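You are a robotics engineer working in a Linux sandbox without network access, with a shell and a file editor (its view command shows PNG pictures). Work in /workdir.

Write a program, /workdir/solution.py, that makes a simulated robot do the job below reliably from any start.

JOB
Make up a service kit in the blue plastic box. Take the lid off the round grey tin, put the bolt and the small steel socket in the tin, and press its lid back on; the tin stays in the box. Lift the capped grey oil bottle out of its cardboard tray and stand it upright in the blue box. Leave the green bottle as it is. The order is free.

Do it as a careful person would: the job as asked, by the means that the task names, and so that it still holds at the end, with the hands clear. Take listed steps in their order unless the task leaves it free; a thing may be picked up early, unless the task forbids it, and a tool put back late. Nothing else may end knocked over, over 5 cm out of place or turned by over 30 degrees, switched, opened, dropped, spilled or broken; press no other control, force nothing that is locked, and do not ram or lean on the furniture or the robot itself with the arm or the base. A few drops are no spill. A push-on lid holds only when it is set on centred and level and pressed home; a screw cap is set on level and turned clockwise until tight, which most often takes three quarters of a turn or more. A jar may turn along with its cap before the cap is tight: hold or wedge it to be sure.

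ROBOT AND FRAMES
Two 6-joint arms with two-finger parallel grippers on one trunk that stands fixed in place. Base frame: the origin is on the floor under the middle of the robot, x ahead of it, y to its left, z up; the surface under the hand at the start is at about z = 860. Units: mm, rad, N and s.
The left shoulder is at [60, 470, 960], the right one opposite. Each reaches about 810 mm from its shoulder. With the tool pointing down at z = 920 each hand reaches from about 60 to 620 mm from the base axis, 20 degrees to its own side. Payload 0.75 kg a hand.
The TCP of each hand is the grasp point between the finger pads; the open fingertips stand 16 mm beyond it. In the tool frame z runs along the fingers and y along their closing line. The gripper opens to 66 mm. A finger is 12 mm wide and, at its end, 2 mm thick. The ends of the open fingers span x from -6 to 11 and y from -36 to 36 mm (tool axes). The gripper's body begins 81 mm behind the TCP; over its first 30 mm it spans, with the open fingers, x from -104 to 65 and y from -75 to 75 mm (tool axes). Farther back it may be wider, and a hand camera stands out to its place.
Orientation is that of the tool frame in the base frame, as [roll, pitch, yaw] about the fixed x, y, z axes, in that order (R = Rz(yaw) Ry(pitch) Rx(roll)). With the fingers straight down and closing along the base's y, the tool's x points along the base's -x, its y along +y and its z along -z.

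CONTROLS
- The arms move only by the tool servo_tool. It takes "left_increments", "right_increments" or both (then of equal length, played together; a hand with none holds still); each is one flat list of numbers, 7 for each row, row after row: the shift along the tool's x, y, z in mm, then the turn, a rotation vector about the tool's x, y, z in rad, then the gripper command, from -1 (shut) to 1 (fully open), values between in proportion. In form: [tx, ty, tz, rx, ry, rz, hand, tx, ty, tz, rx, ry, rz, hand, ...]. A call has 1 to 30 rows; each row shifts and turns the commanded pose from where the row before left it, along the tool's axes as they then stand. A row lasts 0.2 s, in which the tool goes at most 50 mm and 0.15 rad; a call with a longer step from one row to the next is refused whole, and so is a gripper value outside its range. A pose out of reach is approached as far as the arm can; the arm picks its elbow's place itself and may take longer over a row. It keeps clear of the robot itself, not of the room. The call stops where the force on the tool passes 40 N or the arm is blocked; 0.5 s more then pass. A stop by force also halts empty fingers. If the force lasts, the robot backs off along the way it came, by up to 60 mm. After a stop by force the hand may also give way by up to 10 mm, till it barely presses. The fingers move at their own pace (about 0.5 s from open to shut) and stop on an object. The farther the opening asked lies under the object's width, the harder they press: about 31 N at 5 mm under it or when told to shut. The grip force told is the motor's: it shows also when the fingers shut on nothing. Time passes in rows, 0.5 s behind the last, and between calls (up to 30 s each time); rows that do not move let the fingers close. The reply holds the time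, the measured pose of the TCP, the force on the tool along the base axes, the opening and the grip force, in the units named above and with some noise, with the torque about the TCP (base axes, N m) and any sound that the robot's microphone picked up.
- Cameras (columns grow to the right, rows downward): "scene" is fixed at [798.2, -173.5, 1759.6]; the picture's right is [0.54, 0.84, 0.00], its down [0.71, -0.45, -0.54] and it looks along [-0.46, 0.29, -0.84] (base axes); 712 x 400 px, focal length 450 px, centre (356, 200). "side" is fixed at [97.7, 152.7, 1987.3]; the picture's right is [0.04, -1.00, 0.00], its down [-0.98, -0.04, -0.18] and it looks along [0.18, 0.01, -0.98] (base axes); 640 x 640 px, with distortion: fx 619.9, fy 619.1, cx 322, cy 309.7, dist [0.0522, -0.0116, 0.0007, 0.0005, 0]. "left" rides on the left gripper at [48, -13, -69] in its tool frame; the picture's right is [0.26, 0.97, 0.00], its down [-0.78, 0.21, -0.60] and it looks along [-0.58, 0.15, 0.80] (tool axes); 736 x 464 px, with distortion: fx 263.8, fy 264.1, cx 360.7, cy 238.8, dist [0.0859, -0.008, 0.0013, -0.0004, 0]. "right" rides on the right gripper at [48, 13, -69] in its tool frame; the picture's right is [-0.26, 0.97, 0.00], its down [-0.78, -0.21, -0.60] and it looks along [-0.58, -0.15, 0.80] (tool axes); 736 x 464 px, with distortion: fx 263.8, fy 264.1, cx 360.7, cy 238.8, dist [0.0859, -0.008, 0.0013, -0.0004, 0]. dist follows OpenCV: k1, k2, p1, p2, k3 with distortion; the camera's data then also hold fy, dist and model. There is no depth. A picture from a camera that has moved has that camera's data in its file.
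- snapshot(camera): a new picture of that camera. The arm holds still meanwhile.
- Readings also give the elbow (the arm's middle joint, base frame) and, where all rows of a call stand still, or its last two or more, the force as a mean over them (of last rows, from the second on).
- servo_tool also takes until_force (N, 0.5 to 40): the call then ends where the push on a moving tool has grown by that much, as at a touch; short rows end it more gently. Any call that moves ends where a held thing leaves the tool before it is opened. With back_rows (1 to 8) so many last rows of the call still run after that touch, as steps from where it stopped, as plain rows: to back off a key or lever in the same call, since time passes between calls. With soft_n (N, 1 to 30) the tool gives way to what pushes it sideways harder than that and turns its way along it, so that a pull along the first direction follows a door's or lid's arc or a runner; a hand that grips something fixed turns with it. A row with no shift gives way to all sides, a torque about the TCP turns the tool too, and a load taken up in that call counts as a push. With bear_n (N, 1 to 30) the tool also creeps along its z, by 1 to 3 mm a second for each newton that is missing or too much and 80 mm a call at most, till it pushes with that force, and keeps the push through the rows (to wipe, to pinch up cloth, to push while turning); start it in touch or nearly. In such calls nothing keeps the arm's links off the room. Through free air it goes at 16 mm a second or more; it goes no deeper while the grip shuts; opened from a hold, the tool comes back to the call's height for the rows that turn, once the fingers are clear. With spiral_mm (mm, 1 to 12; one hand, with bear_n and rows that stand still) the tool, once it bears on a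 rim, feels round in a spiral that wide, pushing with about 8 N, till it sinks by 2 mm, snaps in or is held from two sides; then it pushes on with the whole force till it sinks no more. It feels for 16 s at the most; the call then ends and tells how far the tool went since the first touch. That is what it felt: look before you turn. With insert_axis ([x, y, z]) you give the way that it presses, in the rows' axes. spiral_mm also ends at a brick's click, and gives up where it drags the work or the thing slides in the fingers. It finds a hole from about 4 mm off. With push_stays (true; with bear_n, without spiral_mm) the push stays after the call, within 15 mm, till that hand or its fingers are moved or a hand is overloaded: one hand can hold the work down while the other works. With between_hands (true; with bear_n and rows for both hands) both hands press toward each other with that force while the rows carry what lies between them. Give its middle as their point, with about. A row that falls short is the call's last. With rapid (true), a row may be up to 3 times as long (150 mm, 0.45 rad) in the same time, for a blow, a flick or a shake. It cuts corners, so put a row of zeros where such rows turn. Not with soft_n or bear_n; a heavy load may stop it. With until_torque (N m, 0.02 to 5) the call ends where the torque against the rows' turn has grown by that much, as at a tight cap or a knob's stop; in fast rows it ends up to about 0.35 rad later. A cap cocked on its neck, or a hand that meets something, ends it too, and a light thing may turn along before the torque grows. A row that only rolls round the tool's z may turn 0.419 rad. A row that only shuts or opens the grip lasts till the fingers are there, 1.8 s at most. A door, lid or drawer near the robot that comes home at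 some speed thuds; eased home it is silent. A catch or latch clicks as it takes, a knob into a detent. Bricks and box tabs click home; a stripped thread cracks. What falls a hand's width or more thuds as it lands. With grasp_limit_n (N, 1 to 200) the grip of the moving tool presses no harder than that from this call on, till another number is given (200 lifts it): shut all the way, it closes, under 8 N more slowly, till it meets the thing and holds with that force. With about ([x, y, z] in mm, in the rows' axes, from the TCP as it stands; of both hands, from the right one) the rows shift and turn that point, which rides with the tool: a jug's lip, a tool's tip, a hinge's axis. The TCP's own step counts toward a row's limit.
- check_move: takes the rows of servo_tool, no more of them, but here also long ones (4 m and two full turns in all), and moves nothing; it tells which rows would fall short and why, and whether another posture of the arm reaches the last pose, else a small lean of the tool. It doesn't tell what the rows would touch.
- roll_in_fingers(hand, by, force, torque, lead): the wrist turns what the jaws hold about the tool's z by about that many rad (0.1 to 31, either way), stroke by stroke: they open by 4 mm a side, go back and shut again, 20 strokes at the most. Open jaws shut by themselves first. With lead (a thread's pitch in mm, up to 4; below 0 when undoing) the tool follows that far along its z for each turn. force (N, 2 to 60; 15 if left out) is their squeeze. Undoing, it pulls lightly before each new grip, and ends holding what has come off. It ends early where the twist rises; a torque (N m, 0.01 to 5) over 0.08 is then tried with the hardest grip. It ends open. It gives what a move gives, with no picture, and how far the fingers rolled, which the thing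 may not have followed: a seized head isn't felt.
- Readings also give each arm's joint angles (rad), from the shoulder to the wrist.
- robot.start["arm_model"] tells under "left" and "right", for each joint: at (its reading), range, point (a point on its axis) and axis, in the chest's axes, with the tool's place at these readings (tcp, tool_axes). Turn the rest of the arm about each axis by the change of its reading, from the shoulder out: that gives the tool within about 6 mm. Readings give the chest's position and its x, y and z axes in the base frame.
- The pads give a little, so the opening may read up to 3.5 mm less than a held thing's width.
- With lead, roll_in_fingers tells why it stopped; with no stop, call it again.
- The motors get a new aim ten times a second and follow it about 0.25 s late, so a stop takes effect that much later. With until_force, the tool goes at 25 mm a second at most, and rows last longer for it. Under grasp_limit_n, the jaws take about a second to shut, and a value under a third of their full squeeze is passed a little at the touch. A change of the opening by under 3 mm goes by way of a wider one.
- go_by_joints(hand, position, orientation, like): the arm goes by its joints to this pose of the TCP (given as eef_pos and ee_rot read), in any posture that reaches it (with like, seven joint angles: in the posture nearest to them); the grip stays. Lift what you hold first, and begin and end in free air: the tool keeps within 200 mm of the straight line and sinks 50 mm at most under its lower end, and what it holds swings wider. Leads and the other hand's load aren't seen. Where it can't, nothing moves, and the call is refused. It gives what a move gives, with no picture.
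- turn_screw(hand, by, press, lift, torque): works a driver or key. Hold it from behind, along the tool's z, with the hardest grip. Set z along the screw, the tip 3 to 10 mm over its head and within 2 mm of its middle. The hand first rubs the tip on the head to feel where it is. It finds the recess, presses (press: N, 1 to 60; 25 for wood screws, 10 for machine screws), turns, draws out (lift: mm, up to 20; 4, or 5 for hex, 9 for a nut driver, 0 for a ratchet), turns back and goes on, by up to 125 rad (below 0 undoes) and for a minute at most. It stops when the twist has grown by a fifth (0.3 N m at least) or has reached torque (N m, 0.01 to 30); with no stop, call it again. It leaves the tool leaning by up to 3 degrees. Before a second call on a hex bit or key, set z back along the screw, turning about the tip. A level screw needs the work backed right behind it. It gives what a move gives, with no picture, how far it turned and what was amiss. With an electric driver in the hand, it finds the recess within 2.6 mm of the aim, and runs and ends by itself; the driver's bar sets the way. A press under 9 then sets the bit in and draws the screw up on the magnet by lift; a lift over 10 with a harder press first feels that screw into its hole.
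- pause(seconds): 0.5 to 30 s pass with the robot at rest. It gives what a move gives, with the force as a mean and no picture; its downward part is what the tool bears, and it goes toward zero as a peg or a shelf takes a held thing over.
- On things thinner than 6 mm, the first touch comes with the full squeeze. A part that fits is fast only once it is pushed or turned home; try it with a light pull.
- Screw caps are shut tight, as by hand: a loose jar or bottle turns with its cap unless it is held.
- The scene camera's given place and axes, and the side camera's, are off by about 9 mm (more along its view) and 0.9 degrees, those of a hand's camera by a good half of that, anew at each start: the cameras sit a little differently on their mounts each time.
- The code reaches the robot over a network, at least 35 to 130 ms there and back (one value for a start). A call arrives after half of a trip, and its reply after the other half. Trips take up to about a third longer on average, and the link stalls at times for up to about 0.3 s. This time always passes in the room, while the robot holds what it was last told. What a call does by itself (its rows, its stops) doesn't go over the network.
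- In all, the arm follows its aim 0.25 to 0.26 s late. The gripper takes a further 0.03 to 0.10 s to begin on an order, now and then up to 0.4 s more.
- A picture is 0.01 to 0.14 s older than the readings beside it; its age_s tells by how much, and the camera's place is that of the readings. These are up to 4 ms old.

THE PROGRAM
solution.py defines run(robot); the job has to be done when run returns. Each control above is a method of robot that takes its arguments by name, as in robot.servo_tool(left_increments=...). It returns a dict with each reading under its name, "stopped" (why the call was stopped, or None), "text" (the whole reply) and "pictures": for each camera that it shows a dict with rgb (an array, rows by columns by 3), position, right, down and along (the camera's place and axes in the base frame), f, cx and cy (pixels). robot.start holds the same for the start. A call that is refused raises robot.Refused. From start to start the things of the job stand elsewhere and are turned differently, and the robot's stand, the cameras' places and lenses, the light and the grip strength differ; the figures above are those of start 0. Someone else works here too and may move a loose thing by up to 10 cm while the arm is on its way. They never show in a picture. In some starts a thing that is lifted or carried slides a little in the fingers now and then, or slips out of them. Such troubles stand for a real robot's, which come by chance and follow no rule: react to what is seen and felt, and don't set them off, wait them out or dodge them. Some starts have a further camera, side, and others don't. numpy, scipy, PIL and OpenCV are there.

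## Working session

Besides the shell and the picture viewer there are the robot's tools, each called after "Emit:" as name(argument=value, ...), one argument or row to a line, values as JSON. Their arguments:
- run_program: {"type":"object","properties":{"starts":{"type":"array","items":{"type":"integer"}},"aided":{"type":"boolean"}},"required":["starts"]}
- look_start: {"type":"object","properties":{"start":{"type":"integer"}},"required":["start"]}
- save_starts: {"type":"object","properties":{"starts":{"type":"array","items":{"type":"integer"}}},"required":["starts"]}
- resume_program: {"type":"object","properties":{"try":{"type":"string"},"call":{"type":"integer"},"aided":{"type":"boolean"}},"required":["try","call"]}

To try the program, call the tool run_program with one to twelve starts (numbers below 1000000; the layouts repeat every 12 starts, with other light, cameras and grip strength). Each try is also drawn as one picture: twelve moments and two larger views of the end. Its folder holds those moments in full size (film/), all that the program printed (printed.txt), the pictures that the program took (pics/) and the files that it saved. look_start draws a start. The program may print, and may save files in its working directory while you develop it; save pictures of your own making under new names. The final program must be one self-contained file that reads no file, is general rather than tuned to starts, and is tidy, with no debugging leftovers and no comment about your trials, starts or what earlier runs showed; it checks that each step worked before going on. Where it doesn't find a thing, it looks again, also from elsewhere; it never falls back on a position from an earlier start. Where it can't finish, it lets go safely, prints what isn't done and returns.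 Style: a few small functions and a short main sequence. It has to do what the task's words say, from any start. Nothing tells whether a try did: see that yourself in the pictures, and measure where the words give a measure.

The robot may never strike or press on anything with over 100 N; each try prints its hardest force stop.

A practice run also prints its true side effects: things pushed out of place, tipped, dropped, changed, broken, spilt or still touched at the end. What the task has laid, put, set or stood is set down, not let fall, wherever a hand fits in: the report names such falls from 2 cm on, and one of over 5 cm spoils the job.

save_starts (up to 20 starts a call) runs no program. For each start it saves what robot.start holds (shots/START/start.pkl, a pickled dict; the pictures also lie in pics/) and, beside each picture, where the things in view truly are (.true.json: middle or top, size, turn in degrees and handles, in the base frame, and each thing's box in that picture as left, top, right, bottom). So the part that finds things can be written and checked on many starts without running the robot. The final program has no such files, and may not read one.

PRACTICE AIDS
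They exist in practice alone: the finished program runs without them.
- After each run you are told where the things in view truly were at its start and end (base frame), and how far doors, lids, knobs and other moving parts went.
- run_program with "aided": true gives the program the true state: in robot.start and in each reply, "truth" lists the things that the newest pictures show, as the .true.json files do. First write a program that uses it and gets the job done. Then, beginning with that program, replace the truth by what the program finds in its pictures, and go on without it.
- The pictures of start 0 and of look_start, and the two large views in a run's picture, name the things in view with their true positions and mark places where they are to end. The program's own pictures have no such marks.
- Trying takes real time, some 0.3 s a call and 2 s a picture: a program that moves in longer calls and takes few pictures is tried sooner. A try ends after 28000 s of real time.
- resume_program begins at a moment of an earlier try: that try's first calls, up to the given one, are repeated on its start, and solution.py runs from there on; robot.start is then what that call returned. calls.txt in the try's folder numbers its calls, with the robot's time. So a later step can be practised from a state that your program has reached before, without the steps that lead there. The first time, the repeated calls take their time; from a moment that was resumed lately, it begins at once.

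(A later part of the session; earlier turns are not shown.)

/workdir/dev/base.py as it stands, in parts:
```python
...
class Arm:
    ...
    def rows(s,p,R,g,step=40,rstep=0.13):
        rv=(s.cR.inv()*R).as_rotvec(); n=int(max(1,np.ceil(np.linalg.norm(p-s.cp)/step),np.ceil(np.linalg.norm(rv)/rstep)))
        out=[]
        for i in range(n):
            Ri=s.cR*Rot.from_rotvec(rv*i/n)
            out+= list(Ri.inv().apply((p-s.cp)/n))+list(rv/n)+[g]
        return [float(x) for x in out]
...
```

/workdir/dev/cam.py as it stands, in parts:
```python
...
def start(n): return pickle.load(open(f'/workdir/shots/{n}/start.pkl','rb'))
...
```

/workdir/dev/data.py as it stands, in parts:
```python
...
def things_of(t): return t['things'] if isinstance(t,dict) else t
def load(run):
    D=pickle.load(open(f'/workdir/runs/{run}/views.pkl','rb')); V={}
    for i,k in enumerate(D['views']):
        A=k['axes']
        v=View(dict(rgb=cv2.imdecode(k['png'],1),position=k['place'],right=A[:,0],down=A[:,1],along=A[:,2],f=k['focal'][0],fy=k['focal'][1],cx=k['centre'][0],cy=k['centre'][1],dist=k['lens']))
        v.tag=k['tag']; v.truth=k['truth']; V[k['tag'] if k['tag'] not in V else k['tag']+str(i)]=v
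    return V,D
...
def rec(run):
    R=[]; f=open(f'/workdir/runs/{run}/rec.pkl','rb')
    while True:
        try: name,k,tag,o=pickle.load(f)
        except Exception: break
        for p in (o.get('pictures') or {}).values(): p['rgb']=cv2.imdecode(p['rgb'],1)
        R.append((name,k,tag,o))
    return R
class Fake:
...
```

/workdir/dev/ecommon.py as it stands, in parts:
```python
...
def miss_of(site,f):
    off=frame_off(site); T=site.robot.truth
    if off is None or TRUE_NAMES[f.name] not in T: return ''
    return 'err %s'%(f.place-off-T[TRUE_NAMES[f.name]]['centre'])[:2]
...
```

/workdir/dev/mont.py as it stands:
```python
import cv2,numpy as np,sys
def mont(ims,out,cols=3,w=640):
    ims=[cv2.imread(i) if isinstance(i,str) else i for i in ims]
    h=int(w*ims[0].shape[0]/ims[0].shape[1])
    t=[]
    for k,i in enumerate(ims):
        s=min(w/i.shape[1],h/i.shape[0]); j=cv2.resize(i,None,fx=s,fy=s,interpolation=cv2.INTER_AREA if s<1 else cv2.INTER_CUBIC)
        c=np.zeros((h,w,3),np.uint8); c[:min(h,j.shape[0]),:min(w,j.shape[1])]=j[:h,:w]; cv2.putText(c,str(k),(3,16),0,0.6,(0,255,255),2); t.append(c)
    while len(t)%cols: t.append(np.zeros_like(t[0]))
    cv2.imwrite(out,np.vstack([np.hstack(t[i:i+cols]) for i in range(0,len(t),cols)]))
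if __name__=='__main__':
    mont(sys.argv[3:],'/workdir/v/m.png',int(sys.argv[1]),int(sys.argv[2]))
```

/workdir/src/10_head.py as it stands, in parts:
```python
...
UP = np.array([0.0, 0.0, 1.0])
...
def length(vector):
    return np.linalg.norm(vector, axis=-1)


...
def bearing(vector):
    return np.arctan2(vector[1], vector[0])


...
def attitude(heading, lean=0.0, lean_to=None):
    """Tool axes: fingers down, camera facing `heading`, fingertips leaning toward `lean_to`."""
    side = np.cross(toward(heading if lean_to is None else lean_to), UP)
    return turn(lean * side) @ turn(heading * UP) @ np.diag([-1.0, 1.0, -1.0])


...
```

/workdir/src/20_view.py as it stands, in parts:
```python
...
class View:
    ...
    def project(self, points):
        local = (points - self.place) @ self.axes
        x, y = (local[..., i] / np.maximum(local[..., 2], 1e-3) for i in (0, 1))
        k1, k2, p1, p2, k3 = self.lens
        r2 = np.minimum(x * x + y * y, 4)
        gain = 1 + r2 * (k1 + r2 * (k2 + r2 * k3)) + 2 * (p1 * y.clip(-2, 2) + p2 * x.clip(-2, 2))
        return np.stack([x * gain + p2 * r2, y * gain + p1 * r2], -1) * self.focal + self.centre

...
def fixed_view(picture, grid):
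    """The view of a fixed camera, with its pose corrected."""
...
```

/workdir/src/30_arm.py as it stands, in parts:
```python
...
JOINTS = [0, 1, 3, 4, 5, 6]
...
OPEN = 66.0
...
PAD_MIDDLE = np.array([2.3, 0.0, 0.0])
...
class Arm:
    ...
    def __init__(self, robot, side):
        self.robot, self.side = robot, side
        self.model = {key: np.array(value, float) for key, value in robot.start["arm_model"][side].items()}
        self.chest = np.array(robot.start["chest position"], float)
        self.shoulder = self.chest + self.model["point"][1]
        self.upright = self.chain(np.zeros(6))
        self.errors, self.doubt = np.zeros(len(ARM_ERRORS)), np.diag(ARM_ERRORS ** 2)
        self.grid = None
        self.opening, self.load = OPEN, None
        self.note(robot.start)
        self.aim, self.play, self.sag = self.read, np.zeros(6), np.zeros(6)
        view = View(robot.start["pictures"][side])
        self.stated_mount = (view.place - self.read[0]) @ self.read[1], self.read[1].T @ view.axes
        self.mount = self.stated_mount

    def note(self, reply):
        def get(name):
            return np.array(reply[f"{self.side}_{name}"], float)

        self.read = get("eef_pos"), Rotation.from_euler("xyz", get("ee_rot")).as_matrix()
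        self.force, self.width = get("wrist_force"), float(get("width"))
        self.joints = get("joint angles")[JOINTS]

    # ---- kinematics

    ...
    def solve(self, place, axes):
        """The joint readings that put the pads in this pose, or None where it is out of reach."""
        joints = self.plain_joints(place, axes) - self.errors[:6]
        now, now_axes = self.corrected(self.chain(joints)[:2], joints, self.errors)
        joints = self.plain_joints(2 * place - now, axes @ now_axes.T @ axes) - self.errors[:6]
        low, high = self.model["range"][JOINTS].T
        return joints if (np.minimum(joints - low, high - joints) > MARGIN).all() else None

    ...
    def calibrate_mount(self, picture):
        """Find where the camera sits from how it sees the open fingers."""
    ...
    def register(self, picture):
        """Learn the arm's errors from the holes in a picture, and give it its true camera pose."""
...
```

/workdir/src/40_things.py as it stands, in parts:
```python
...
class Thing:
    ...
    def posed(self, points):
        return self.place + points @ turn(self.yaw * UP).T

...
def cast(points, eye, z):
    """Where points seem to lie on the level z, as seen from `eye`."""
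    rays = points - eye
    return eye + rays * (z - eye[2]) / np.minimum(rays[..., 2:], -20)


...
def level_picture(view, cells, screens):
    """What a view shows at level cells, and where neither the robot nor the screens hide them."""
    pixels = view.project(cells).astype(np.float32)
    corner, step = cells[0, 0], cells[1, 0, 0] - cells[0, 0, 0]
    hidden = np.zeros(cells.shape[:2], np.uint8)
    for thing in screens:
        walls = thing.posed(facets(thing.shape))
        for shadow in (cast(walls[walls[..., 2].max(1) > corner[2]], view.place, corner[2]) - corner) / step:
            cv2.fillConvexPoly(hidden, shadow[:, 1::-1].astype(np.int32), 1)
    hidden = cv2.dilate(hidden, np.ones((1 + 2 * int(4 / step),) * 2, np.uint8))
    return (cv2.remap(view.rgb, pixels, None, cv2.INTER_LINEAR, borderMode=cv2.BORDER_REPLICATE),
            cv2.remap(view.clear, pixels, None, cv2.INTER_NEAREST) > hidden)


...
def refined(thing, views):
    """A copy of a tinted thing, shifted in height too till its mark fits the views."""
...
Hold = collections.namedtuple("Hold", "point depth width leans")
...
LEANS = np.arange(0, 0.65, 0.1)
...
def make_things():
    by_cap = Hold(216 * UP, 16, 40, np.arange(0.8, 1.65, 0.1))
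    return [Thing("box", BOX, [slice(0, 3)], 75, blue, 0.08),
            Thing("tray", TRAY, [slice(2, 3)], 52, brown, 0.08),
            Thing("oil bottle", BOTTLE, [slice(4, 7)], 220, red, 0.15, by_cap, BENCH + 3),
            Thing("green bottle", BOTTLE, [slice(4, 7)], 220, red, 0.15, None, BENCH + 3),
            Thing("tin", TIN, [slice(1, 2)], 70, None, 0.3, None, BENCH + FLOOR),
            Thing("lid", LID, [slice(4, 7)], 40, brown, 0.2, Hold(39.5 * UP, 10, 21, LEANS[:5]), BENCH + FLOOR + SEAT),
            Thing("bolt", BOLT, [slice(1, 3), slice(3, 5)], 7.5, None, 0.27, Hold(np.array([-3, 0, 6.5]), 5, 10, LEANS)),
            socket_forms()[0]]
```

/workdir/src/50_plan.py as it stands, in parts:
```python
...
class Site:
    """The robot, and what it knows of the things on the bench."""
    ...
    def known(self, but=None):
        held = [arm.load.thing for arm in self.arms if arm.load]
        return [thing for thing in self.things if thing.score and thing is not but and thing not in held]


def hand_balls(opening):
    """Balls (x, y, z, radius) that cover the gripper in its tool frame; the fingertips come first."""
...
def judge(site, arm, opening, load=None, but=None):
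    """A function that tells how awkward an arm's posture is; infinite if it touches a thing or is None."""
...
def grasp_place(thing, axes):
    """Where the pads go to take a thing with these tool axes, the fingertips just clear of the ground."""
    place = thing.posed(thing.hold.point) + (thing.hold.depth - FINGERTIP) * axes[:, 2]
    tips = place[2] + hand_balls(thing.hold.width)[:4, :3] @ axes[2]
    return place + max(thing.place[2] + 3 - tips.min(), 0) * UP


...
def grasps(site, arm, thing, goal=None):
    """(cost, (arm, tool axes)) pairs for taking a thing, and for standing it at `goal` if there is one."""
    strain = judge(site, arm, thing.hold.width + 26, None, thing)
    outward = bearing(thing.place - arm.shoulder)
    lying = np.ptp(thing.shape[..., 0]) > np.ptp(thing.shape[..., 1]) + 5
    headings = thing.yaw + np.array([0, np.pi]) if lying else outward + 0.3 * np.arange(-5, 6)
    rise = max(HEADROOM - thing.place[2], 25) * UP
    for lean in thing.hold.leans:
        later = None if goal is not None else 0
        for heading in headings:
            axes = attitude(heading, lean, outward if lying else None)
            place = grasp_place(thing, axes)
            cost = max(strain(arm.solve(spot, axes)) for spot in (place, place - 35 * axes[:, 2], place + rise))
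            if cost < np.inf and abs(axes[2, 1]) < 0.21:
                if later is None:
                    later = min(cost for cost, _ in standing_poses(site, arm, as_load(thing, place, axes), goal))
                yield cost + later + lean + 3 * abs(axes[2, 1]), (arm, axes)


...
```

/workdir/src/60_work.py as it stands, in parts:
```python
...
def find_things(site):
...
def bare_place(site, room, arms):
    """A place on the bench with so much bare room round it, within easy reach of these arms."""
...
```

View /workdir/v/m.png

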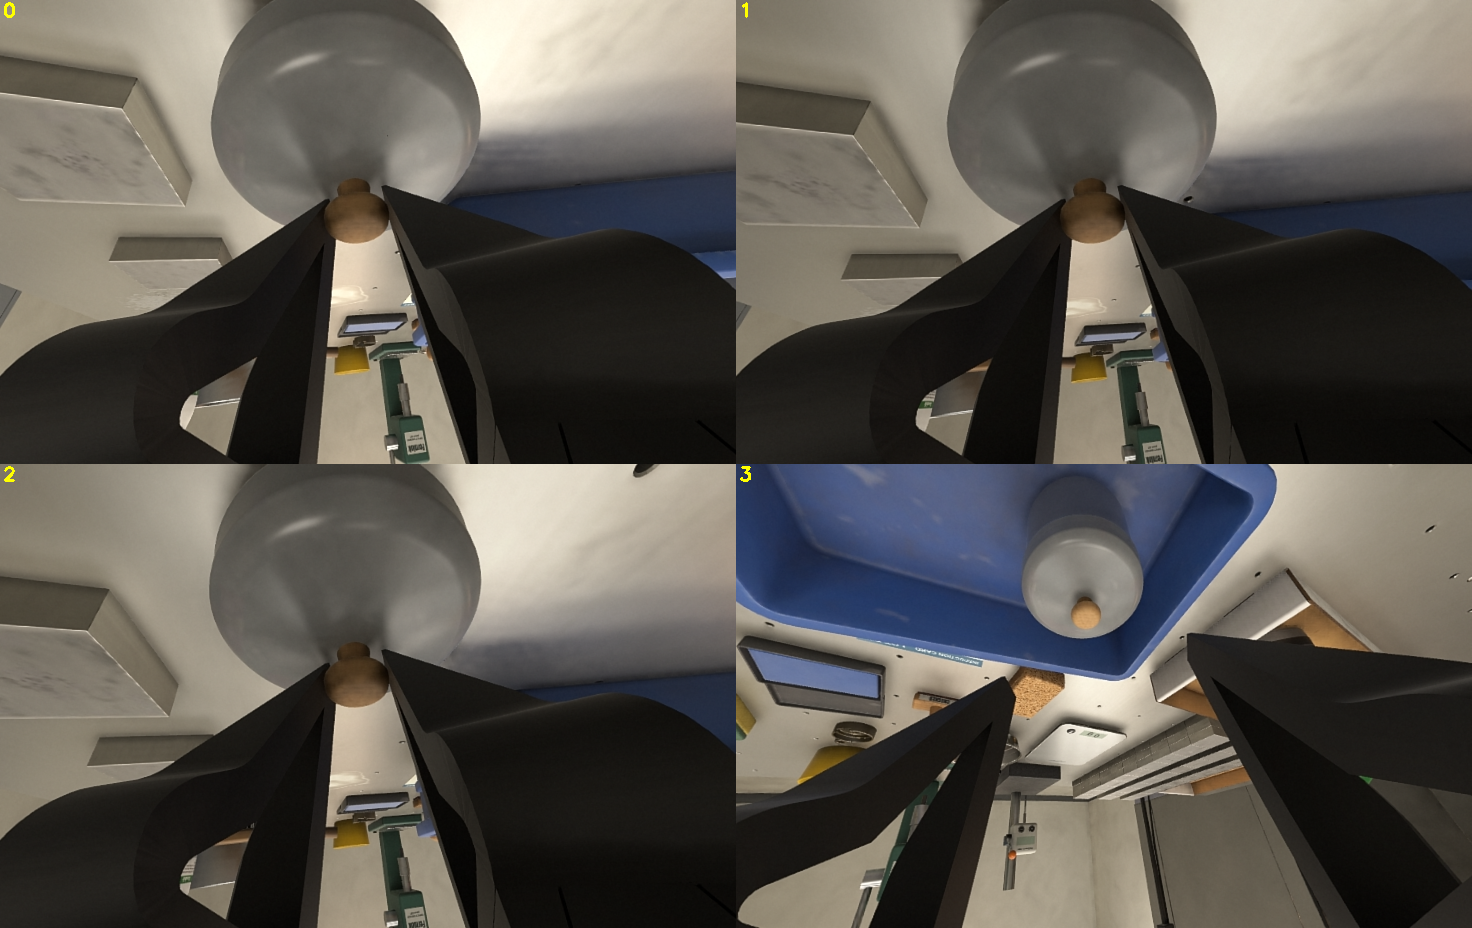

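```bash
cd /workdir && python3 dev/mont.py 2 736 runs/014_start7/pics/064_right.png runs/014_start7/pics/071_right.png 
```

```text
(no output)
```

View /workdir/v/m.png

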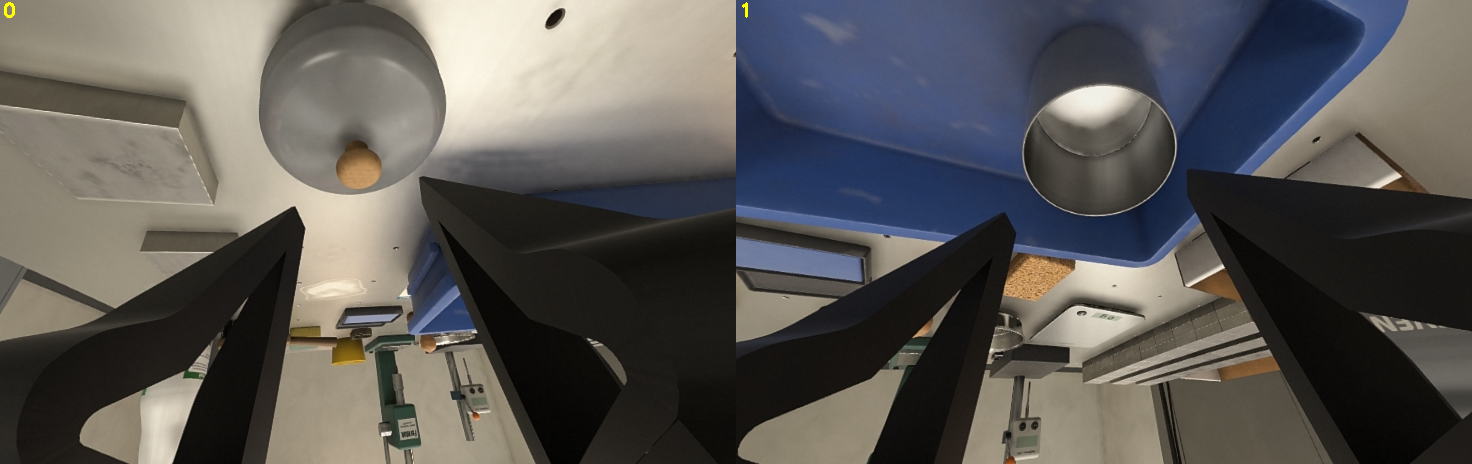

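```bash
cd /workdir && cat dev/data.py dev/dry.py; grep -v "settle" runs/014_start5/dev.txt | cut -c1-200 | sed -n '/in tin/,$p' | head -24
```

```text
import pickle,glob,sys,os,json
sys.path.insert(0,'/workdir/dev')
for f in sorted(glob.glob('/workdir/src/*.py')): exec(compile(open(f).read(),f,'exec'))
from mont import mont
np.set_printoptions(precision=1, suppress=True, linewidth=200)
def log(*a): pass
def things_of(t): return t['things'] if isinstance(t,dict) else t
def load(run):
    D=pickle.load(open(f'/workdir/runs/{run}/views.pkl','rb')); V={}
    for i,k in enumerate(D['views']):
        A=k['axes']
        v=View(dict(rgb=cv2.imdecode(k['png'],1),position=k['place'],right=A[:,0],down=A[:,1],along=A[:,2],f=k['focal'][0],fy=k['focal'][1],cx=k['centre'][0],cy=k['centre'][1],dist=k['lens']))
        v.tag=k['tag']; v.truth=k['truth']; V[k['tag'] if k['tag'] not in V else k['tag']+str(i)]=v
    return V,D
def true(T,name,size=None):
    for t in T:
        if t['name']==name and 'centre' in t and (size is None or abs(t['size'][0]-size)<8): return np.array(t['centre']),np.radians(t['yaw'])
def bgr(i): return np.ascontiguousarray(i[...,::-1])
def lab(i,t):
    i=i.copy(); cv2.putText(i,t,(30,18),0,0.7,(0,255,255),2); return i
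def rec(run):
    R=[]; f=open(f'/workdir/runs/{run}/rec.pkl','rb')
    while True:
        try: name,k,tag,o=pickle.load(f)
        except Exception: break
        for p in (o.get('pictures') or {}).values(): p['rgb']=cv2.imdecode(p['rgb'],1)
        R.append((name,k,tag,o))
    return R
class Fake:
    def __init__(s,start): s.start=start
def truths(R):
    T={}
    for _,_,_,o in R:
        for t in things_of(o.get('truth') or []):
            if 'centre' in t: T[t['name']+('40' if t['name']=='lid' and max(t['size'])<60 else '')]=t
    return T
RUNS=['010_start%d'%s for s in (12,13,14,15,16,17,6,19,20,9,10,23)]
def dataset(runs=None):
    for run,(V,T,g) in pickle.load(open('/workdir/dev/set.pkl','rb')).items():
        if runs and run[9:] not in runs: continue
        W={}
        for k,d in V.items():
            A=d['axes']; v=View(dict(rgb=cv2.imdecode(d['rgb'],1),position=d['place'],right=A[:,0],down=A[:,1],along=A[:,2],f=d['focal'][0],fy=d['focal'][1],cx=d['centre'][0],cy=d['centre'][1],dist=d['lens']))
            v.truth=d.get('truth',T); v.tag=k; v.nodes=d['nodes']; W[k]=v
        yield run[9:],W,T,g
def ortho(v,z,x0,x1,y0,y1,res=1.0):
    uv=v.project(lattice(np.arange(x1,x0,-res),np.arange(y1,y0,-res),[z])[:,:,0]).astype(np.float32)
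    return cv2.remap(v.rgb,uv[...,0],uv[...,1],cv2.INTER_LINEAR)
exec(open('/workdir/dev/data.py').read())
import time,traceback
VERB='-v' in sys.argv
def log(*a):
    if VERB and 'settle' not in str(a[0]) or str(a[0])[:4] in ('PICK','TROU'): print(' ',*a)
def tr(*a): pass
def miss_of(*a): return ''
NAMES={'box':'parts box','tray':'spare cardboard tray','oil bottle':'slideway oil bottle','green bottle':'coolant bottle','tin':'bolt tin','lid':'lid','bolt':'bolt','socket':'socket'}
class Dry:
    def __init__(s,start):
        s.start=start; s.a={k:Arm(Fake(start),k) for k in ('left','right')}; s.n=0; s.rows=0
    def servo_tool(s,**k):
        (key,rows),=k.items(); side=key.split('_')[0]; a=s.a[side]; p,A=a.read; rows=np.reshape(rows,(-1,7)); s.n+=1; s.rows+=len(rows)
        assert length(rows[:,:3]).max()<50 and length(rows[:,3:6]).max()<0.15,(length(rows[:,:3]).max(),length(rows[:,3:6]).max())
        for r in rows: p=p+A@r[:3]; A=A@turn(r[3:6])
        a.read=p,A; q=a.plain_joints(p,A); q=a.plain_joints(2*p-a.chain(q)[0],A)
        w=max(33*(rows[-1,6]+1),s.width)
        return {side+'_eef_pos':p,side+'_ee_rot':Rotation.from_matrix(A).as_euler('xyz'),side+'_wrist_force':np.zeros(3),side+'_width':w,side+'_joint angles':np.insert(q,2,0),'stopped':None}
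Recorder=lambda r:r; PLAY=PLAY*0.02
Arm.calibrate_mount=lambda *a:None
Arm.register=lambda *a:None
Arm.look=lambda *a:None
def survey(site):
    for arm in site.arms:
        for stop in ROUND: go_to(site,arm,stop)
    site.views=[v for k,v in V.items() if k[1:] in('s1','s2','s3','park') or k=='scene']
def see(site,thing,views,mid,reach):
    if thing.hold: site.robot.width=thing.hold.width-1
    return True
def find_things(site):
    for t in site.things:
        tt=T[NAMES[t.name]]; t.place=at_height(tt['centre'],t.place[2]); t.yaw=np.radians(tt['yaw']+90*(t.name=='tray')); t.score=1
for r,V,T,g in dataset([a for a in sys.argv[1:] if a[0]!='-']):
    print('==',r,int(r)%12); t=time.time()
    S=pickle.load(open(f'/workdir/shots/{int(r)%12}/start.pkl','rb')); R=Dry(S); R.width=0
    try: run(R)
    except Exception: traceback.print_exc()
    print('  ',R.n,'calls',R.rows,'rows %.0fs'%(time.time()-t))
   in tin [1.  0.6 4.1] 8.5
      TRUTH hand [ 442.6 -175.2  910.1] bolt [ 445.8 -174.6  902. ] t6 y37.0
   chose place to look from 0.71
   chose free way for the right hand 0.09
   see tin 1 [ 441.7 -176.4  864. ] 0.0 0.56 h 70 err [-0.1 -0.8]
      TRUTH hand [ 435.2 -184.  1006.1] bolt [ 454.8 -183.6  874. ] t120 y45.0
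   chose bare place on the bench 349.55
TROUBLE there is no way to take the socket
   chose free way for the right hand 0.05
   chose free way for the right hand 0.08
   chose free way for the right hand 0.13
   chose free way for the right hand 0.14
   chose free way for the left hand 0.14
   chose free way for the left hand 0.09
   chose free way for the left hand 0.13
   chose free way for the left hand 0.12
   see box 10 [ 439.7 -116.4  860. ] 272.0 0.26 h 75 err [-0.1 -0.8]
   see tray 10 [426. 388. 860.] 269.0 0.25 h 52 err [ 0.2 -4.4]
   cap [387.5 551.  864. ] 0.702590340068143 0.30230364 [387.1 551.2 864.2] 0.6420454545454546
   cap [395.5 242.5 864. ] 0.46954698891149177 0.0 [395.6 242.1 864.3] 0.5523465703971119
   lid [(array([ 300. , -319.5,  860. ]), np.float64(0.7)), (array([ 295. , -319.5,  880. ]), np.float64(0.21)), (array([321., 271., 900.]), np.float64(0.12)), (array([373. , 192.5, 920. ]), np.float6
   see tin 10 [ 441.9 -176.8  864. ] 0.0 0.53 h 70 err [ 0.2 -1.3]
   see socket 10 [400.5 131.  860. ] 0.0 0.65 h 28 err [-1.3  0.6]
   chose bare place on the bench 351.47
```

```bash
cd /workdir && cat > dev/replay.py <<'EOF'
exec(open('/workdir/dev/data.py').read())
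exec(open('/workdir/dev/ecommon.py').read())
def log(*a):
    if 'settle' not in str(a[0]) and 'chose' not in str(a[0]): print(' ',*a)
def site_at(run,upto=10**9):
    """Site with calibrated arms, and the registered views by call index"""
    R=rec(run); F=Fake(R[0][3]); F.truth={}; site=Site(F); V={}
    def upd(o):
        for t in things_of(o.get('truth') or []):
            if 'centre' in t: F.truth[t['name']+('40' if t['name']=='lid' and max(t['size'])<60 else '')]=t
    upd(R[0][3])
    for arm in site.arms:
        arm.grid=site.arms[0].grid
        arm.calibrate_mount(F.start['pictures'][arm.side]); arm.register(F.start['pictures'][arm.side])
    A={a.side:a for a in site.arms}; last=None
    for i,(n,k,tag,o) in enumerate(R[1:upto+1],1):
        upd(o)
        if n=='servo_tool':
            a=A[[x for x in k if 'incr' in x][0].split('_')[0]]; a.note(o); a.opening=33*(k[a.side+'_increments'][-1]+1)
        elif n=='snapshot':
            c=k['camera']
            V[i]=A[c].register(o['pictures'][c]) if c in A else fixed_view(o['pictures'][c],site.arms[0].grid)
            V[i].cam=c; V[i].truth=dict(F.truth); V[i].i=i; V[i].hand=A[c].pose if c in A else None; V[i].opening=A[c].opening if c in A else None
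    return site,V,R
def first_survey(V):
    out=[]
    for i in sorted(V):
        if out and out[-1].cam in('scene','side') and V[i].cam not in ('scene','side'): break
        out.append(V[i])
    return out
def find_with(site,views):
    global survey
    def survey(s): s.views=views
    find_things(site)
EOF
cat > dev/r1.py <<'EOF'
exec(open('/workdir/dev/replay.py').read())
site,V,R=site_at('014_start5',40)
find_with(site,first_survey(V))
s=site.socket
for arm in site.arms:
    g=[(c,np.degrees([bearing(a[1]@[-1,0,1]),np.arccos(-a[1][2,2])])) for c,a in grasps(site,arm,s)]
    print(arm.side,len(g),sorted(g,key=lambda x:x[0])[:5])
b=bare_place(site,s.radius+8,site.arms); print(b)
arm=site.arms[1]
strain=judge(site,arm,44,None,s); outward=bearing(s.place-arm.shoulder)
for lean in s.hold.leans:
    row=[]
    for h in outward+0.3*np.arange(-5,6):
        axes=attitude(h,lean); place=grasp_place(s,axes)
        row.append(''.join('-' if arm.solve(p,axes) is None else 'x' if np.isinf(strain(arm.solve(p,axes))) else 'o' for p in (place,place-35*axes[:,2],place+90*UP)))
    print(round(lean,1),*row)
EOF
python3 dev/r1.py | cut -c1-250
```

```text
     see box 10 [ 439.7 -116.4  860. ] 92.0 0.25 h 75 err [-0.1 -0.8]
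     see tray 10 [424.7 386.7 860. ] 91.0 0.21 h 52 err [-1.1 -5.8]
     cap [388.5 552.  863. ] 0.5560690936219175 0.26439723 [387.1 551.3 864.5] 0.7375
     cap [396. 242. 863.] 0.43890132484452893 0.0 [395.4 242.4 864.4] 0.5423076923076923
     lid [(array([337.5, 250. , 860. ]), np.float64(0.13)), (array([331., 259., 880.]), np.float64(0.15)), (array([ 456., -177.,  900.]), np.float64(0.19)), (array([ 442., -175.,  920.]), np.float64(0.61)), (array([ 427.5, -172.5,  940. ]), np.float6
     see bolt 10 [234.   58.5 860. ] 325.0 0.53 h 7.5 err [1.2 0.1]
     see socket 10 [400.5 131.  860. ] 0.0 0.66 h 28 err [-1.3  0.6]
right 0 []
left 0 []
[280. -10. 860.]
0.0 xxo xxo xxo xxo xxo xxo xxo xxo xxo xxo xxo
0.1 xxo xxo xxx xxx xxo xxo xxx xxx xxo xxo xxo
0.2 xxx xxx xxx xxx xxx xxx xxx xxx xxo xxo xoo
0.3 xxx xxx xxx xxx xxx xxx xxx xxx xxo xoo xoo
0.4 xxx xxx xxx xxx xxx xxx xxx xxx xxo xoo xoo
0.5 xxx xxx xxx xxx xxx xxx xxx xxx xxo xoo xoo
0.6 xxx xxx xxx xxx xxx xxx xxx xxx xxo xoo xoo
```

```bash
cd /workdir && for s in 1 2 3 4 5; do echo == $s; grep "heard\|seated\|down\|gripped\|refined\|in tin" runs/014_start$s/dev.txt | cut -c1-120; done
```

```text
== 1
   gripped 18.7 [-0.3  0.4 -1.8]
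   heard pop None 103.9
   chose way to set the lid down 0.0
   down [-0.8 -0.3 -3.2] [ 0.1 -0.3 -0.2] [-2.7 -1.6 13.2]
   gripped 8.6 [ 0.  -0.3 -0.3]
   in tin [-1.9 -1.1  0.2] 8.6
   gripped 17.9 [ 0.1 -0.  -0.7]
   chose way to set the socket down 0.02
   down [ 0.3 -0.4 -1.8] [-0.3 -0.1 -0.1] [ 3.7 -7.1 12.1]
   gripped 17.9 [ 0.1 -0.3  0.3]
   in tin [1.7 1.7 2.6] 17.9
   gripped 19.5 [ 0.  -1.2 -0.6]
   chose way to set the lid down 0.03
   heard snap None 445.3
   down [ 2.   1.1 -0.5] [ 1.5 -1.8  0.1] [ 7.9  7.3 23.7]
   seated [1.4 0.2 0.3] 0.8875
   refined [-0.2 -0.3 -0.2] 1.0
   gripped 37.4 [ 1.2 -0.7  0.1]
   chose way to set the oil bottle down 0.03
   down [ 0.6 -1.4  2.2] [-1.  -1.2  0. ] [ 7.4 -9.7  6.7]
== 2
   heard pop None 103.0
   gripped 19.5 [1.6 0.4 2.6]
   chose way to set the lid down 0.02
   down [ 1.   0.8 -0.8] [ 0.1 -0.6  0.1] [-1.9 -0.6 22.2]
   gripped 8.6 [-0.3 -0.6 -0.8]
   in tin [-0.6  0.7 -1.5] 8.6
   gripped 16.0 [1.2 1.  0.4]
   in tin [0.6 1.4 3.9] 16.0
   gripped 19.1 [ 0.5 -0.7 -1. ]
   chose way to set the lid down 0.07
   heard snap None 308.2
   down [ 2.5  1.8 -0.2] [ 1.1 -1.4 -0.2] [ 8.2  6.8 22.6]
   seated [ 3.9  0.5 -0.4] 0.8625
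   gripped 18.7 [-0.7  0.1 -0.7]
   heard pop None 437.6
   chose way to set the lid down 0.03
   down [ 0.4  0.6 -1.8] [-0.  -0.1 -0.2] [ 2.2 -1.  20.9]
   gripped 19.5 [-0.4  0.9 -0.6]
   chose way to set the lid down 0.06
   heard snap None 533.1
   down [-0.3  1.3 -0.6] [ 1.2 -1.5 -0. ] [ 9.2  5.4 22.5]
   seated [1.1 1.  0.2] 0.85
   refined [ 0.8 -0.4 -0.8] 0.9
   gripped 37.1 [ 1.3 -0.7  0.2]
   chose way to set the oil bottle down 0.04
   down [1.3 0.1 1.8] [-1.5 -1.   0. ] [  9.4 -12.    5.8]
== 3
   heard pop None 108.0
   gripped 19.6 [0.2 0.8 0.2]
   chose way to set the lid down 0.01
   down [ 0.9  1.4 -0.5] [ 0.2 -0.2 -0.2] [ 2.3  2.1 18.6]
   gripped 8.6 [-0.2  0.1  0.1]
   in tin [0.1 1.7 0.4] 8.5
   gripped 17.5 [1.6 2.  0.6]
   in tin [-1.5  2.8  4.3] 17.3
   gripped 19.6 [ 1.1 -0.5  0.7]
   chose way to set the lid down 0.03
   heard snap None 315.9
   down [1.4 0.2 2.7] [ 1.2 -1.9 -0.4] [ 6.7  4.7 26.2]
   seated [1.4 0.5 0.3] 0.8625
   refined [ 0.8 -0.5 -2.3] 0.925
   gripped 37.3 [ 0.4 -0.3  0.3]
   chose way to set the oil bottle down 0.07
   down [0.6 0.  2.8] [-0.8 -0.9 -0.2] [ 5.5 -6.3  2.2]
== 4
   heard pop None 99.9
   gripped 19.5 [0.2 0.5 0.3]
   chose way to set the lid down 0.01
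   down [ 1.1 -0.  -2.1] [ 0.1 -0.2 -0.1] [ 5.1  3.6 18.3]
   gripped 8.3 [1.1 0.5 0.1]
   in tin [-0.   0.8  8.1] 8.3
   gripped 16.0 [-1.   1.  -0.1]
   in tin [-0.6  0.6  3.3] 16.0
   gripped 19.5 [-0.7 -1.  -1.1]
   chose way to set the lid down 0.02
   heard snap None 300.9
   down [ 1.7  2.2 -0.3] [ 1.7 -1.8  0.2] [12.3 10.8 21.9]
   seated [2.6 2.4 0.2] 0.8875
   refined [ 0.7 -0.5 -1.3] 0.975
   gripped 37.4 [ 0.6 -1.2  0.3]
   chose way to set the oil bottle down 0.03
   down [-0.4 -0.1  1.6] [-1.1 -0.3  0.4] [ 8.2 -6.8  6.2]
== 5
   gripped 19.3 [-0.   0.8  0. ]
   heard pop None 106.4
   chose way to set the lid down 0.0
   down [ 1.   0.3 -0.7] [ 0.3 -0.2 -0.3] [ 2.1  1.8 22.9]
   gripped 8.5 [-0.1  0.  -1.5]
   in tin [1.  0.6 4.1] 8.5
   gripped 19.3 [ 0.7 -0.1 -0.5]
   chose way to set the lid down 0.04
   heard snap None 708.4
   down [ 0.1  0.9 -2.1] [ 1.  -1.4  0.2] [ 9.7  7.9 25.3]
   seated [0.1 1.7 0.3] 0.9375
   refined [ 0.5  1.4 -1.7] 1.0
   gripped 36.8 [-0.5 -1.2 -0.8]
   chose way to set the oil bottle down 0.01
   down [ 0.5 -0.7 -1.6] [-0.9 -0.3  0.3] [  8.5 -15.9   3.9]
```

```bash
cd /workdir && cat > dev/r2.py <<'EOF'
exec(open('/workdir/dev/replay.py').read())
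ims=[]
for run in ('014_start7','014_start3'):
    site,V,R=site_at(run)
    find_with(site,first_survey(V))
    o=site.oil
    c=[v for v in V.values() if v.cam=='left' and length(v.hand[0]-o.posed(o.hold.point))<50 and v.opening>50]
    for v in c[:2]:
        f=refined(o,[v]); print(v.i,f.place-o.place,f.score,miss_of(site,o))
        im=bgr(v.rgb).copy()
        im=cv2.resize(im,None,fx=3,fy=3,interpolation=cv2.INTER_CUBIC)
        for th,col in((o,(0,255,0)),(f,(255,255,0))):
            p=v.project(th.posed(th.marks[0]))*3+1
            cv2.polylines(im,[cv2.convexHull(p.astype(np.int32))],True,col,1)
        m=p.mean(0).astype(int); ims.append(im[max(m[1]-250,0):m[1]+250,m[0]-300:m[0]+300])
mont(ims,'/workdir/v/m.png',2,600)
EOF
python3 dev/r2.py | grep -v "see\|cap\|lid" | cut -c1-250
```

```text
304 [ 2.5 -0.9  3.2] 0.475 err [ 248.  -204.1]
350 [ 2.3 -0.4  3.5] 0.5 err [ 248.  -204.1]
170 [ 0.6  0.1 -2.3] 0.95 err [-21.6 274.6]
```

View /workdir/v/m.png

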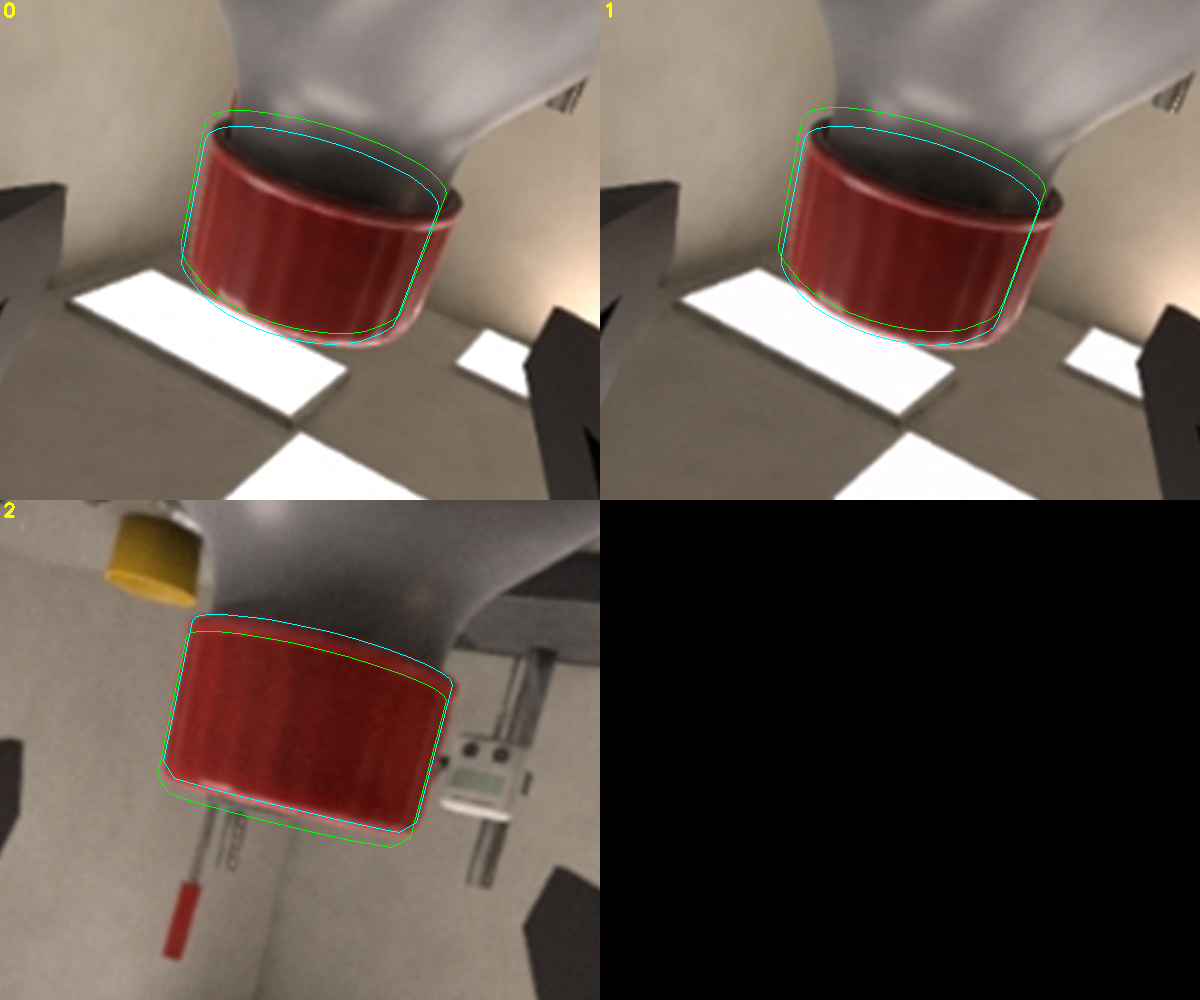

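```bash
cd /workdir && python3 - <<'EOF'
exec(open('/workdir/dev/data.py').read())
R=rec('014_start2')
for i,(n,k,tag,o) in enumerate(R):
    if n=='servo_tool' and 440<o['time_s']<475:
        key=[x for x in k if 'incr' in x][0]; s=key.split('_')[0]; rows=np.reshape(k[key],(-1,7))
        print(i,o['time_s'],len(rows),rows[:,:3].sum(0),np.degrees(rows[:,3:6].sum(0)),o[s+'_eef_pos'],np.degrees(o[s+'_ee_rot']),'w',o[s+'_width'],'F',o[s+'_wrist_force'],o.get('heard'))
    elif n=='snapshot' and 440<o['time_s']<475: print(i,'snap',[(t['name'],t['centre']) for t in things_of(o['truth']) if t['name']=='lid' and t['size'][0]>60])
EOF
```

```text
Traceback (most recent call last):
  File "<stdin>", line 7, in <module>
KeyError: 'time_s'
```

```bash
cd /workdir && python3 - <<'EOF'
exec(open('/workdir/dev/data.py').read())
R=rec('014_start2'); t=0
for i,(n,k,tag,o) in enumerate(R):
    t=o.get('time_s',t)
    if n=='servo_tool' and 452<t<475:
        key=[x for x in k if 'incr' in x][0]; s=key.split('_')[0]; rows=np.reshape(k[key],(-1,7))
        print(i,o['time_s'],len(rows),rows[:,:3].sum(0),np.degrees(rows[:,3:6].sum(0)),o[s+'_eef_pos'],np.degrees(o[s+'_ee_rot']),'w',o[s+'_width'],'F',o[s+'_wrist_force'],o.get('heard'))
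    elif n=='snapshot' and 452<t<475: print(i,'snap',[(t['name'],t['centre']) for t in things_of(o['truth']) if t['name']=='lid' and t['size'][0]>60])
EOF
```

```text
184 454.8 13 [17.5 -5.1  4.7] [0.1 0.  0.8] [324.6, -356.5, 999.3] [-176.5    2.8 -156.3] w 18.3 F [11.7, 7.4, 3.3] None
185 457.2 9 [ 3.1  6.8 73. ] [-0.1  1.8 -0.7] [323.1, -354.1, 933.7] [-176.6    2.6 -156.1] w 18.3 F [2.2, 0.1, 7.0] None
186 snap [('lid', [318.0, -357.0, 912.0])]
187 459.3 5 [ 1.4 -0.  14.2] [ 0.   0.6 -0.6] [324.0, -355.4, 919.0] [-176.7    2.4 -155.4] w 18.3 F [0.0, 1.2, 4.3] None
188 460.3 2 [-2.   0.9 -2.2] [ 0.  -0.1  0.3] [323.0, -355.3, 918.2] [-176.7    2.  -155.7] w 18.3 F [-7.8, -6.1, -1.9] None
189 snap [('lid', [318.0, -358.0, 897.0])]
190 462.6 8 [ 3.1  2.5 22.2] [-0.2  0.3 -0.3] [323.1, -354.0, 902.8] [-176.7    2.1 -155.6] w 18.3 F [2.2, -1.0, 20.9] None
191 snap [('lid', [318.0, -357.0, 882.0])]
192 463.8 2 [-1.1 -0.3 -5.1] [-0.2 -0.5  0.4] [323.0, -354.1, 902.8] [-177.     2.1 -155.6] w 18.3 F [5.7, 4.0, 10.2] None
193 465.4 4 [0. 0. 0.] [ 0. -0.  0.] [322.8, -353.6, 902.7] [-177.1    2.1 -155.6] w 44.1 F [2.6, 1.1, 8.1] None
194 467.6 8 [ -5.6  -5.  -54.7] [ 0.2 -1.6  0.9] [323.1, -355.6, 947.5] [-176.7    1.9 -156.5] w 44.5 F [1.1, -0.2, -10.0] None
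195 snap [('lid', [322.0, -367.0, 882.0])]
196 469.7 3 [ -0.1  -1.  -17.8] [0.1 0.1 0.4] [322.7, -356.0, 964.5] [-176.7    1.8 -156.8] w 65.9 F [1.0, 0.3, -9.1] None
```

```bash
cd /workdir && python3 - <<'EOF'
import re
def sub(f,a,b):
    s=open(f).read(); assert s.count(a)==1,(f,a,s.count(a)); open(f,'w').write(s.replace(a,b))
sub('src/40_things.py','''        for shadow in (cast(walls[walls[..., 2].max(1) > corner[2]], view.place, corner[2]) - corner) / step:
''','''        walls = np.maximum(walls[walls[..., 2].max(1) > corner[2] + 3], [-np.inf, -np.inf, corner[2]])
        for shadow in (cast(walls, view.place, corner[2]) - corner) / step:
''')
sub('src/40_things.py','Hold(39.5 * UP, 10, 21, LEANS[:5])','Hold(39.5 * UP, 9, 21, LEANS[:5])')
sub('src/40_things.py','Hold(216 * UP, 16, 40,','Hold(215 * UP, 16, 38,')
sub('src/30_arm.py','''        self.opening, self.load = OPEN, None
''','''        self.opening, self.load, self.sounds = OPEN, None, ""
''')
sub('src/30_arm.py','''        self.joints = get("joint angles")[JOINTS]
''','''        self.joints = get("joint angles")[JOINTS]
        self.sounds += str(reply.get("heard") or "")
''')
sub('src/50_plan.py','''    headings = thing.yaw + np.array([0, np.pi]) if lying else outward + 0.3 * np.arange(-5, 6)
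''','''    ways = [(thing.yaw + flip, lean_to) for flip in (0, np.pi) for lean_to in (outward, thing.yaw, thing.yaw + np.pi)]
    if not lying:
        ways = [(outward + swing, outward + swing) for swing in 0.3 * np.arange(-10, 11)]
''')
sub('src/50_plan.py','''        for heading in headings:
            axes = attitude(heading, lean, outward if lying else None)
''','''        for heading, lean_to in ways:
            axes = attitude(heading, lean, lean_to)
''')
EOF
python3 dev/r1.py | cut -c1-350 | sed -n '/^right/,/^\[/p'; python3 - <<'EOF'
import pickle
S=pickle.load(open('/workdir/shots/0/start.pkl','rb')); print(S['arm_model']['left']['range'])
EOF
```

```text
right 0 []
left 0 []
[280. -10. 860.]
[[-3.05433, 3.05433], [-1.81514, 1.22173], [0.0, 0.0], [0.03491, 3.10669], [-3.05433, 3.05433], [-1.8326, 2.19911], [-3.05433, 3.05433]]
```

```bash
cd /workdir && grep -n "ways\|lean_to" src/50_plan.py && cat > dev/r1.py <<'EOF'
exec(open('/workdir/dev/replay.py').read())
site,V,R=site_at('014_start5',40)
find_with(site,first_survey(V))
s=site.socket
arm=site.arms[1]
outward=bearing(s.place-arm.shoulder)
for name,drop in (('all',[]),('no oil',[site.oil]),('no box',[site.box]),('no tray',[site.tray])):
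    sc=[t.score for t in drop]
    for t in drop: t.score=0
    strain=judge(site,arm,44,None,s)
    for t,x in zip(drop,sc): t.score=x
    print(name)
    for lean in s.hold.leans[::2]:
        row=[]
        for h in outward+0.3*np.arange(-10,11):
            axes=attitude(h,lean); place=grasp_place(s,axes)
            row.append(''.join('-' if arm.solve(p,axes) is None else 'x' if np.isinf(strain(arm.solve(p,axes))) else 'o' for p in (place,place-35*axes[:,2],place+90*UP)))
        print(round(lean,1),*row)
EOF
python3 dev/r1.py | grep -v "see\|cap\|lid"; ls runs/014_start5/pics | head -30 | tr '\n' ' '
```

```text
125:    ways = [(thing.yaw + flip, lean_to) for flip in (0, np.pi) for lean_to in (outward, thing.yaw, thing.yaw + np.pi)]
127:        ways = [(outward + swing, outward + swing) for swing in 0.3 * np.arange(-10, 11)]
131:        for heading, lean_to in ways:
132:            axes = attitude(heading, lean, lean_to)
all
0.0 --- xxo xxo xxo xxo xxo xxo xxo xxo xxo xxo xxo xxo xxo xxo xxo xxo xxx xxx xxx ---
0.2 --- xxo xxo xxx xxx xxx xxx xxx xxx xxx xxx xxx xxx xxo xxo xoo xxo xxo xxo xxo ---
0.4 --- xxo xxo xxx xxx xxx xxx xxx xxx xxx xxx xxx xxx xxo xoo xoo xoo xoo xoo -oo ---
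0.6 --- x-- xx- xxx xxx xxx xxx xxx xxx xxx xxx xxx xxx xxo xoo xoo xxo xxo xx- x-- ---
no oil
0.0 --- xxo xxo xxo xxo xoo xoo xoo xoo xoo xoo xxo xxo xxo xxo xxo xoo xoo ooo xoo ---
0.2 --- xxo xxo xxo xxo xxo xxo xoo xoo xxo xxo xxo xxo xxo xxo xoo xoo ooo ooo ooo ---
0.4 --- xoo xxo xxo xxo xxo xxo xxo xxo xxo xxo xxo xxo xxo xoo xoo ooo xoo xoo -oo ---
0.6 --- x-- xx- xxo xxo xxo xxo xxo xxo xxo xxo xxo xxo xxo xoo xoo xxo xxo xx- x-- ---
no box
0.0 --- xxo xxo xxo xxo xxo xxo xxo xxo xxo xxo xxo xxo xxo xxo xxo xxo xxx xxx xxx ---
0.2 --- xxo xxo xxx xxx xxx xxx xxx xxx xxx xxx xxx xxx xxo xxo xoo xxo xxo xxo xxo ---
0.4 --- xxo xxo xxx xxx xxx xxx xxx xxx xxx xxx xxx xxx xxo xoo xoo xoo xoo xoo -oo ---
0.6 --- x-- xx- xxx xxx xxx xxx xxx xxx xxx xxx xxx xxx xxo xoo xoo ooo ooo oo- o-- ---
no tray
0.0 --- xxo xxo xxo xxo xxo xxo xxo xxo xxo xxo xxo xxo xxo xxo xxo xxo xxx xxx xxx ---
0.2 --- xxo xxo xxx xxx xxx xxx xxx xxx xxx xxx xxx xxx xxo xxo xoo xxo xxo xxo xxo ---
0.4 --- xxo xxo xxx xxx xxx xxx xxx xxx xxx xxx xxx xxx xxo ooo ooo xoo xoo xoo -oo ---
0.6 --- x-- xx- xxx xxx xxx xxx xxx xxx xxx xxx xxx xxx xoo ooo ooo xxo xxo xx- x-- ---
000_left.json 000_left.png 000_right.json 000_right.png 000_scene.json 000_scene.png 000_side.json 000_side.png 003_right.json 003_right.png 006_right.json 006_right.png 009_right.json 009_right.png 013_right.json 013_right.png 016_left.json 016_left.png 019_left.json 019_left.png 022_left.json 022_left.png 026_left.json 026_left.png 027_scene.json 027_scene.png 028_side.json 028_side.png 034_right.json 034_right.png 
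```

View /workdir/runs/014_start5/pics/000_scene.png

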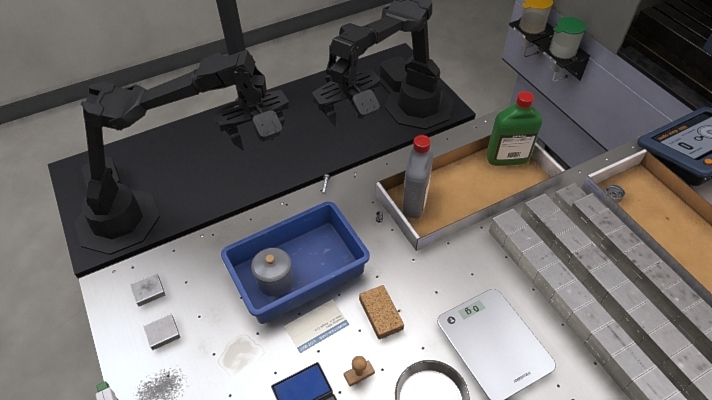

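```bash
cd /workdir && cat > dev/r1.py <<'EOF'
exec(open('/workdir/dev/replay.py').read())
site,V,R=site_at('014_start5',40)
find_with(site,first_survey(V))
for n in ('slideway oil bottle','coolant bottle','spare cardboard tray'): print(site.robot.truth[n])
s=site.socket
arm=site.arms[1]
outward=bearing(s.place-arm.shoulder)
trees={t.name:cKDTree(t.posed(t.skin)) for t in site.known(s)}
B=hand_balls(44); out=[]
for arm in site.arms:
  for h in np.arange(0,6.28,0.2):
    for lean in np.arange(0,0.75,0.1):
      for to in np.arange(0,6.28,0.4) if lean else [0]:
        axes=attitude(h,lean,to); place=grasp_place(s,axes)
        if abs(axes[2,1])>0.3 or arm.solve(place,axes) is None or arm.solve(place+90*UP,axes) is None: continue
        m=place+(B[:,:3]+PAD_MIDDLE)@axes.T
        g={n:(t.query(m)[0]-B[:,3]).min() for n,t in trees.items()}
        out.append((min(g.values()),arm.side,np.degrees([h,lean,to]),round(axes[2,1],2),{n:round(x) for n,x in g.items() if x<25}))
for o in sorted(out,key=lambda o:-o[0])[:14]: print(*o)
EOF
python3 dev/r1.py | grep -v "  see\|  cap\|  lid" | cut -c1-260
```

```text
{'name': 'slideway oil bottle', 'centre': [400.0, 240.0, 974.0], 'size': [117.0, 58.0, 223.0], 'yaw': -42.0, 'tilt': 0, 'foot_top_z': [863.0, 1086.0]}
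{'name': 'coolant bottle', 'centre': [392.0, 549.0, 974.0], 'size': [117.0, 58.0, 223.0], 'yaw': -113.0, 'tilt': 0, 'foot_top_z': [863.0, 1086.0]}
{'name': 'spare cardboard tray', 'centre': [430.0, 390.0, 886.0], 'size': [206.0, 459.0, 52.0], 'yaw': 0.0, 'tilt': 0, 'foot_top_z': [860.0, 912.0]}
7.352895294168215 left [252.1  17.2 114.6] -0.2 {'box': 14, 'tray': 7, 'oil bottle': 10}
7.34641034116961 left [297.9  22.9  68.8] 0.29 {'box': 8, 'tray': 7, 'oil bottle': 22}
7.318572527817976 left [252.1  17.2  91.7] -0.1 {'box': 10, 'tray': 7, 'oil bottle': 10}
6.521801814097735 left [286.5  17.2  91.7] 0.08 {'box': 9, 'tray': 8, 'oil bottle': 7}
6.281142178043076 left [286.5  17.2  68.8] 0.18 {'box': 13, 'tray': 9, 'oil bottle': 6}
6.0976752899505655 left [275.   22.9  45.8] 0.29 {'box': 7, 'tray': 15, 'oil bottle': 6}
5.989241674200145 left [45.8 22.9 91.7] 0.28 {'box': 9, 'tray': 6}
5.942894167280552 right [45.8 40.1 45.8] -0.0 {'box': 11, 'tray': 6}
5.942894167280552 left [45.8 40.1 45.8] -0.0 {'box': 11, 'tray': 6}
5.672170435270546 left [252.1  17.2 137.5] -0.27 {'box': 22, 'tray': 6, 'oil bottle': 7}
5.670571619234593 left [252.1  22.9 114.6] -0.26 {'box': 6, 'tray': 11, 'oil bottle': 20}
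5.540613588481575 left [ 57.3  17.2 114.6] 0.25 {'box': 16, 'tray': 6, 'oil bottle': 9}
5.495113708465285 left [57.3 17.2 91.7] 0.17 {'box': 12, 'tray': 5, 'oil bottle': 6}
5.421845563557898 left [263.6  17.2  91.7] -0.04 {'box': 9, 'tray': 12, 'oil bottle': 5}
```

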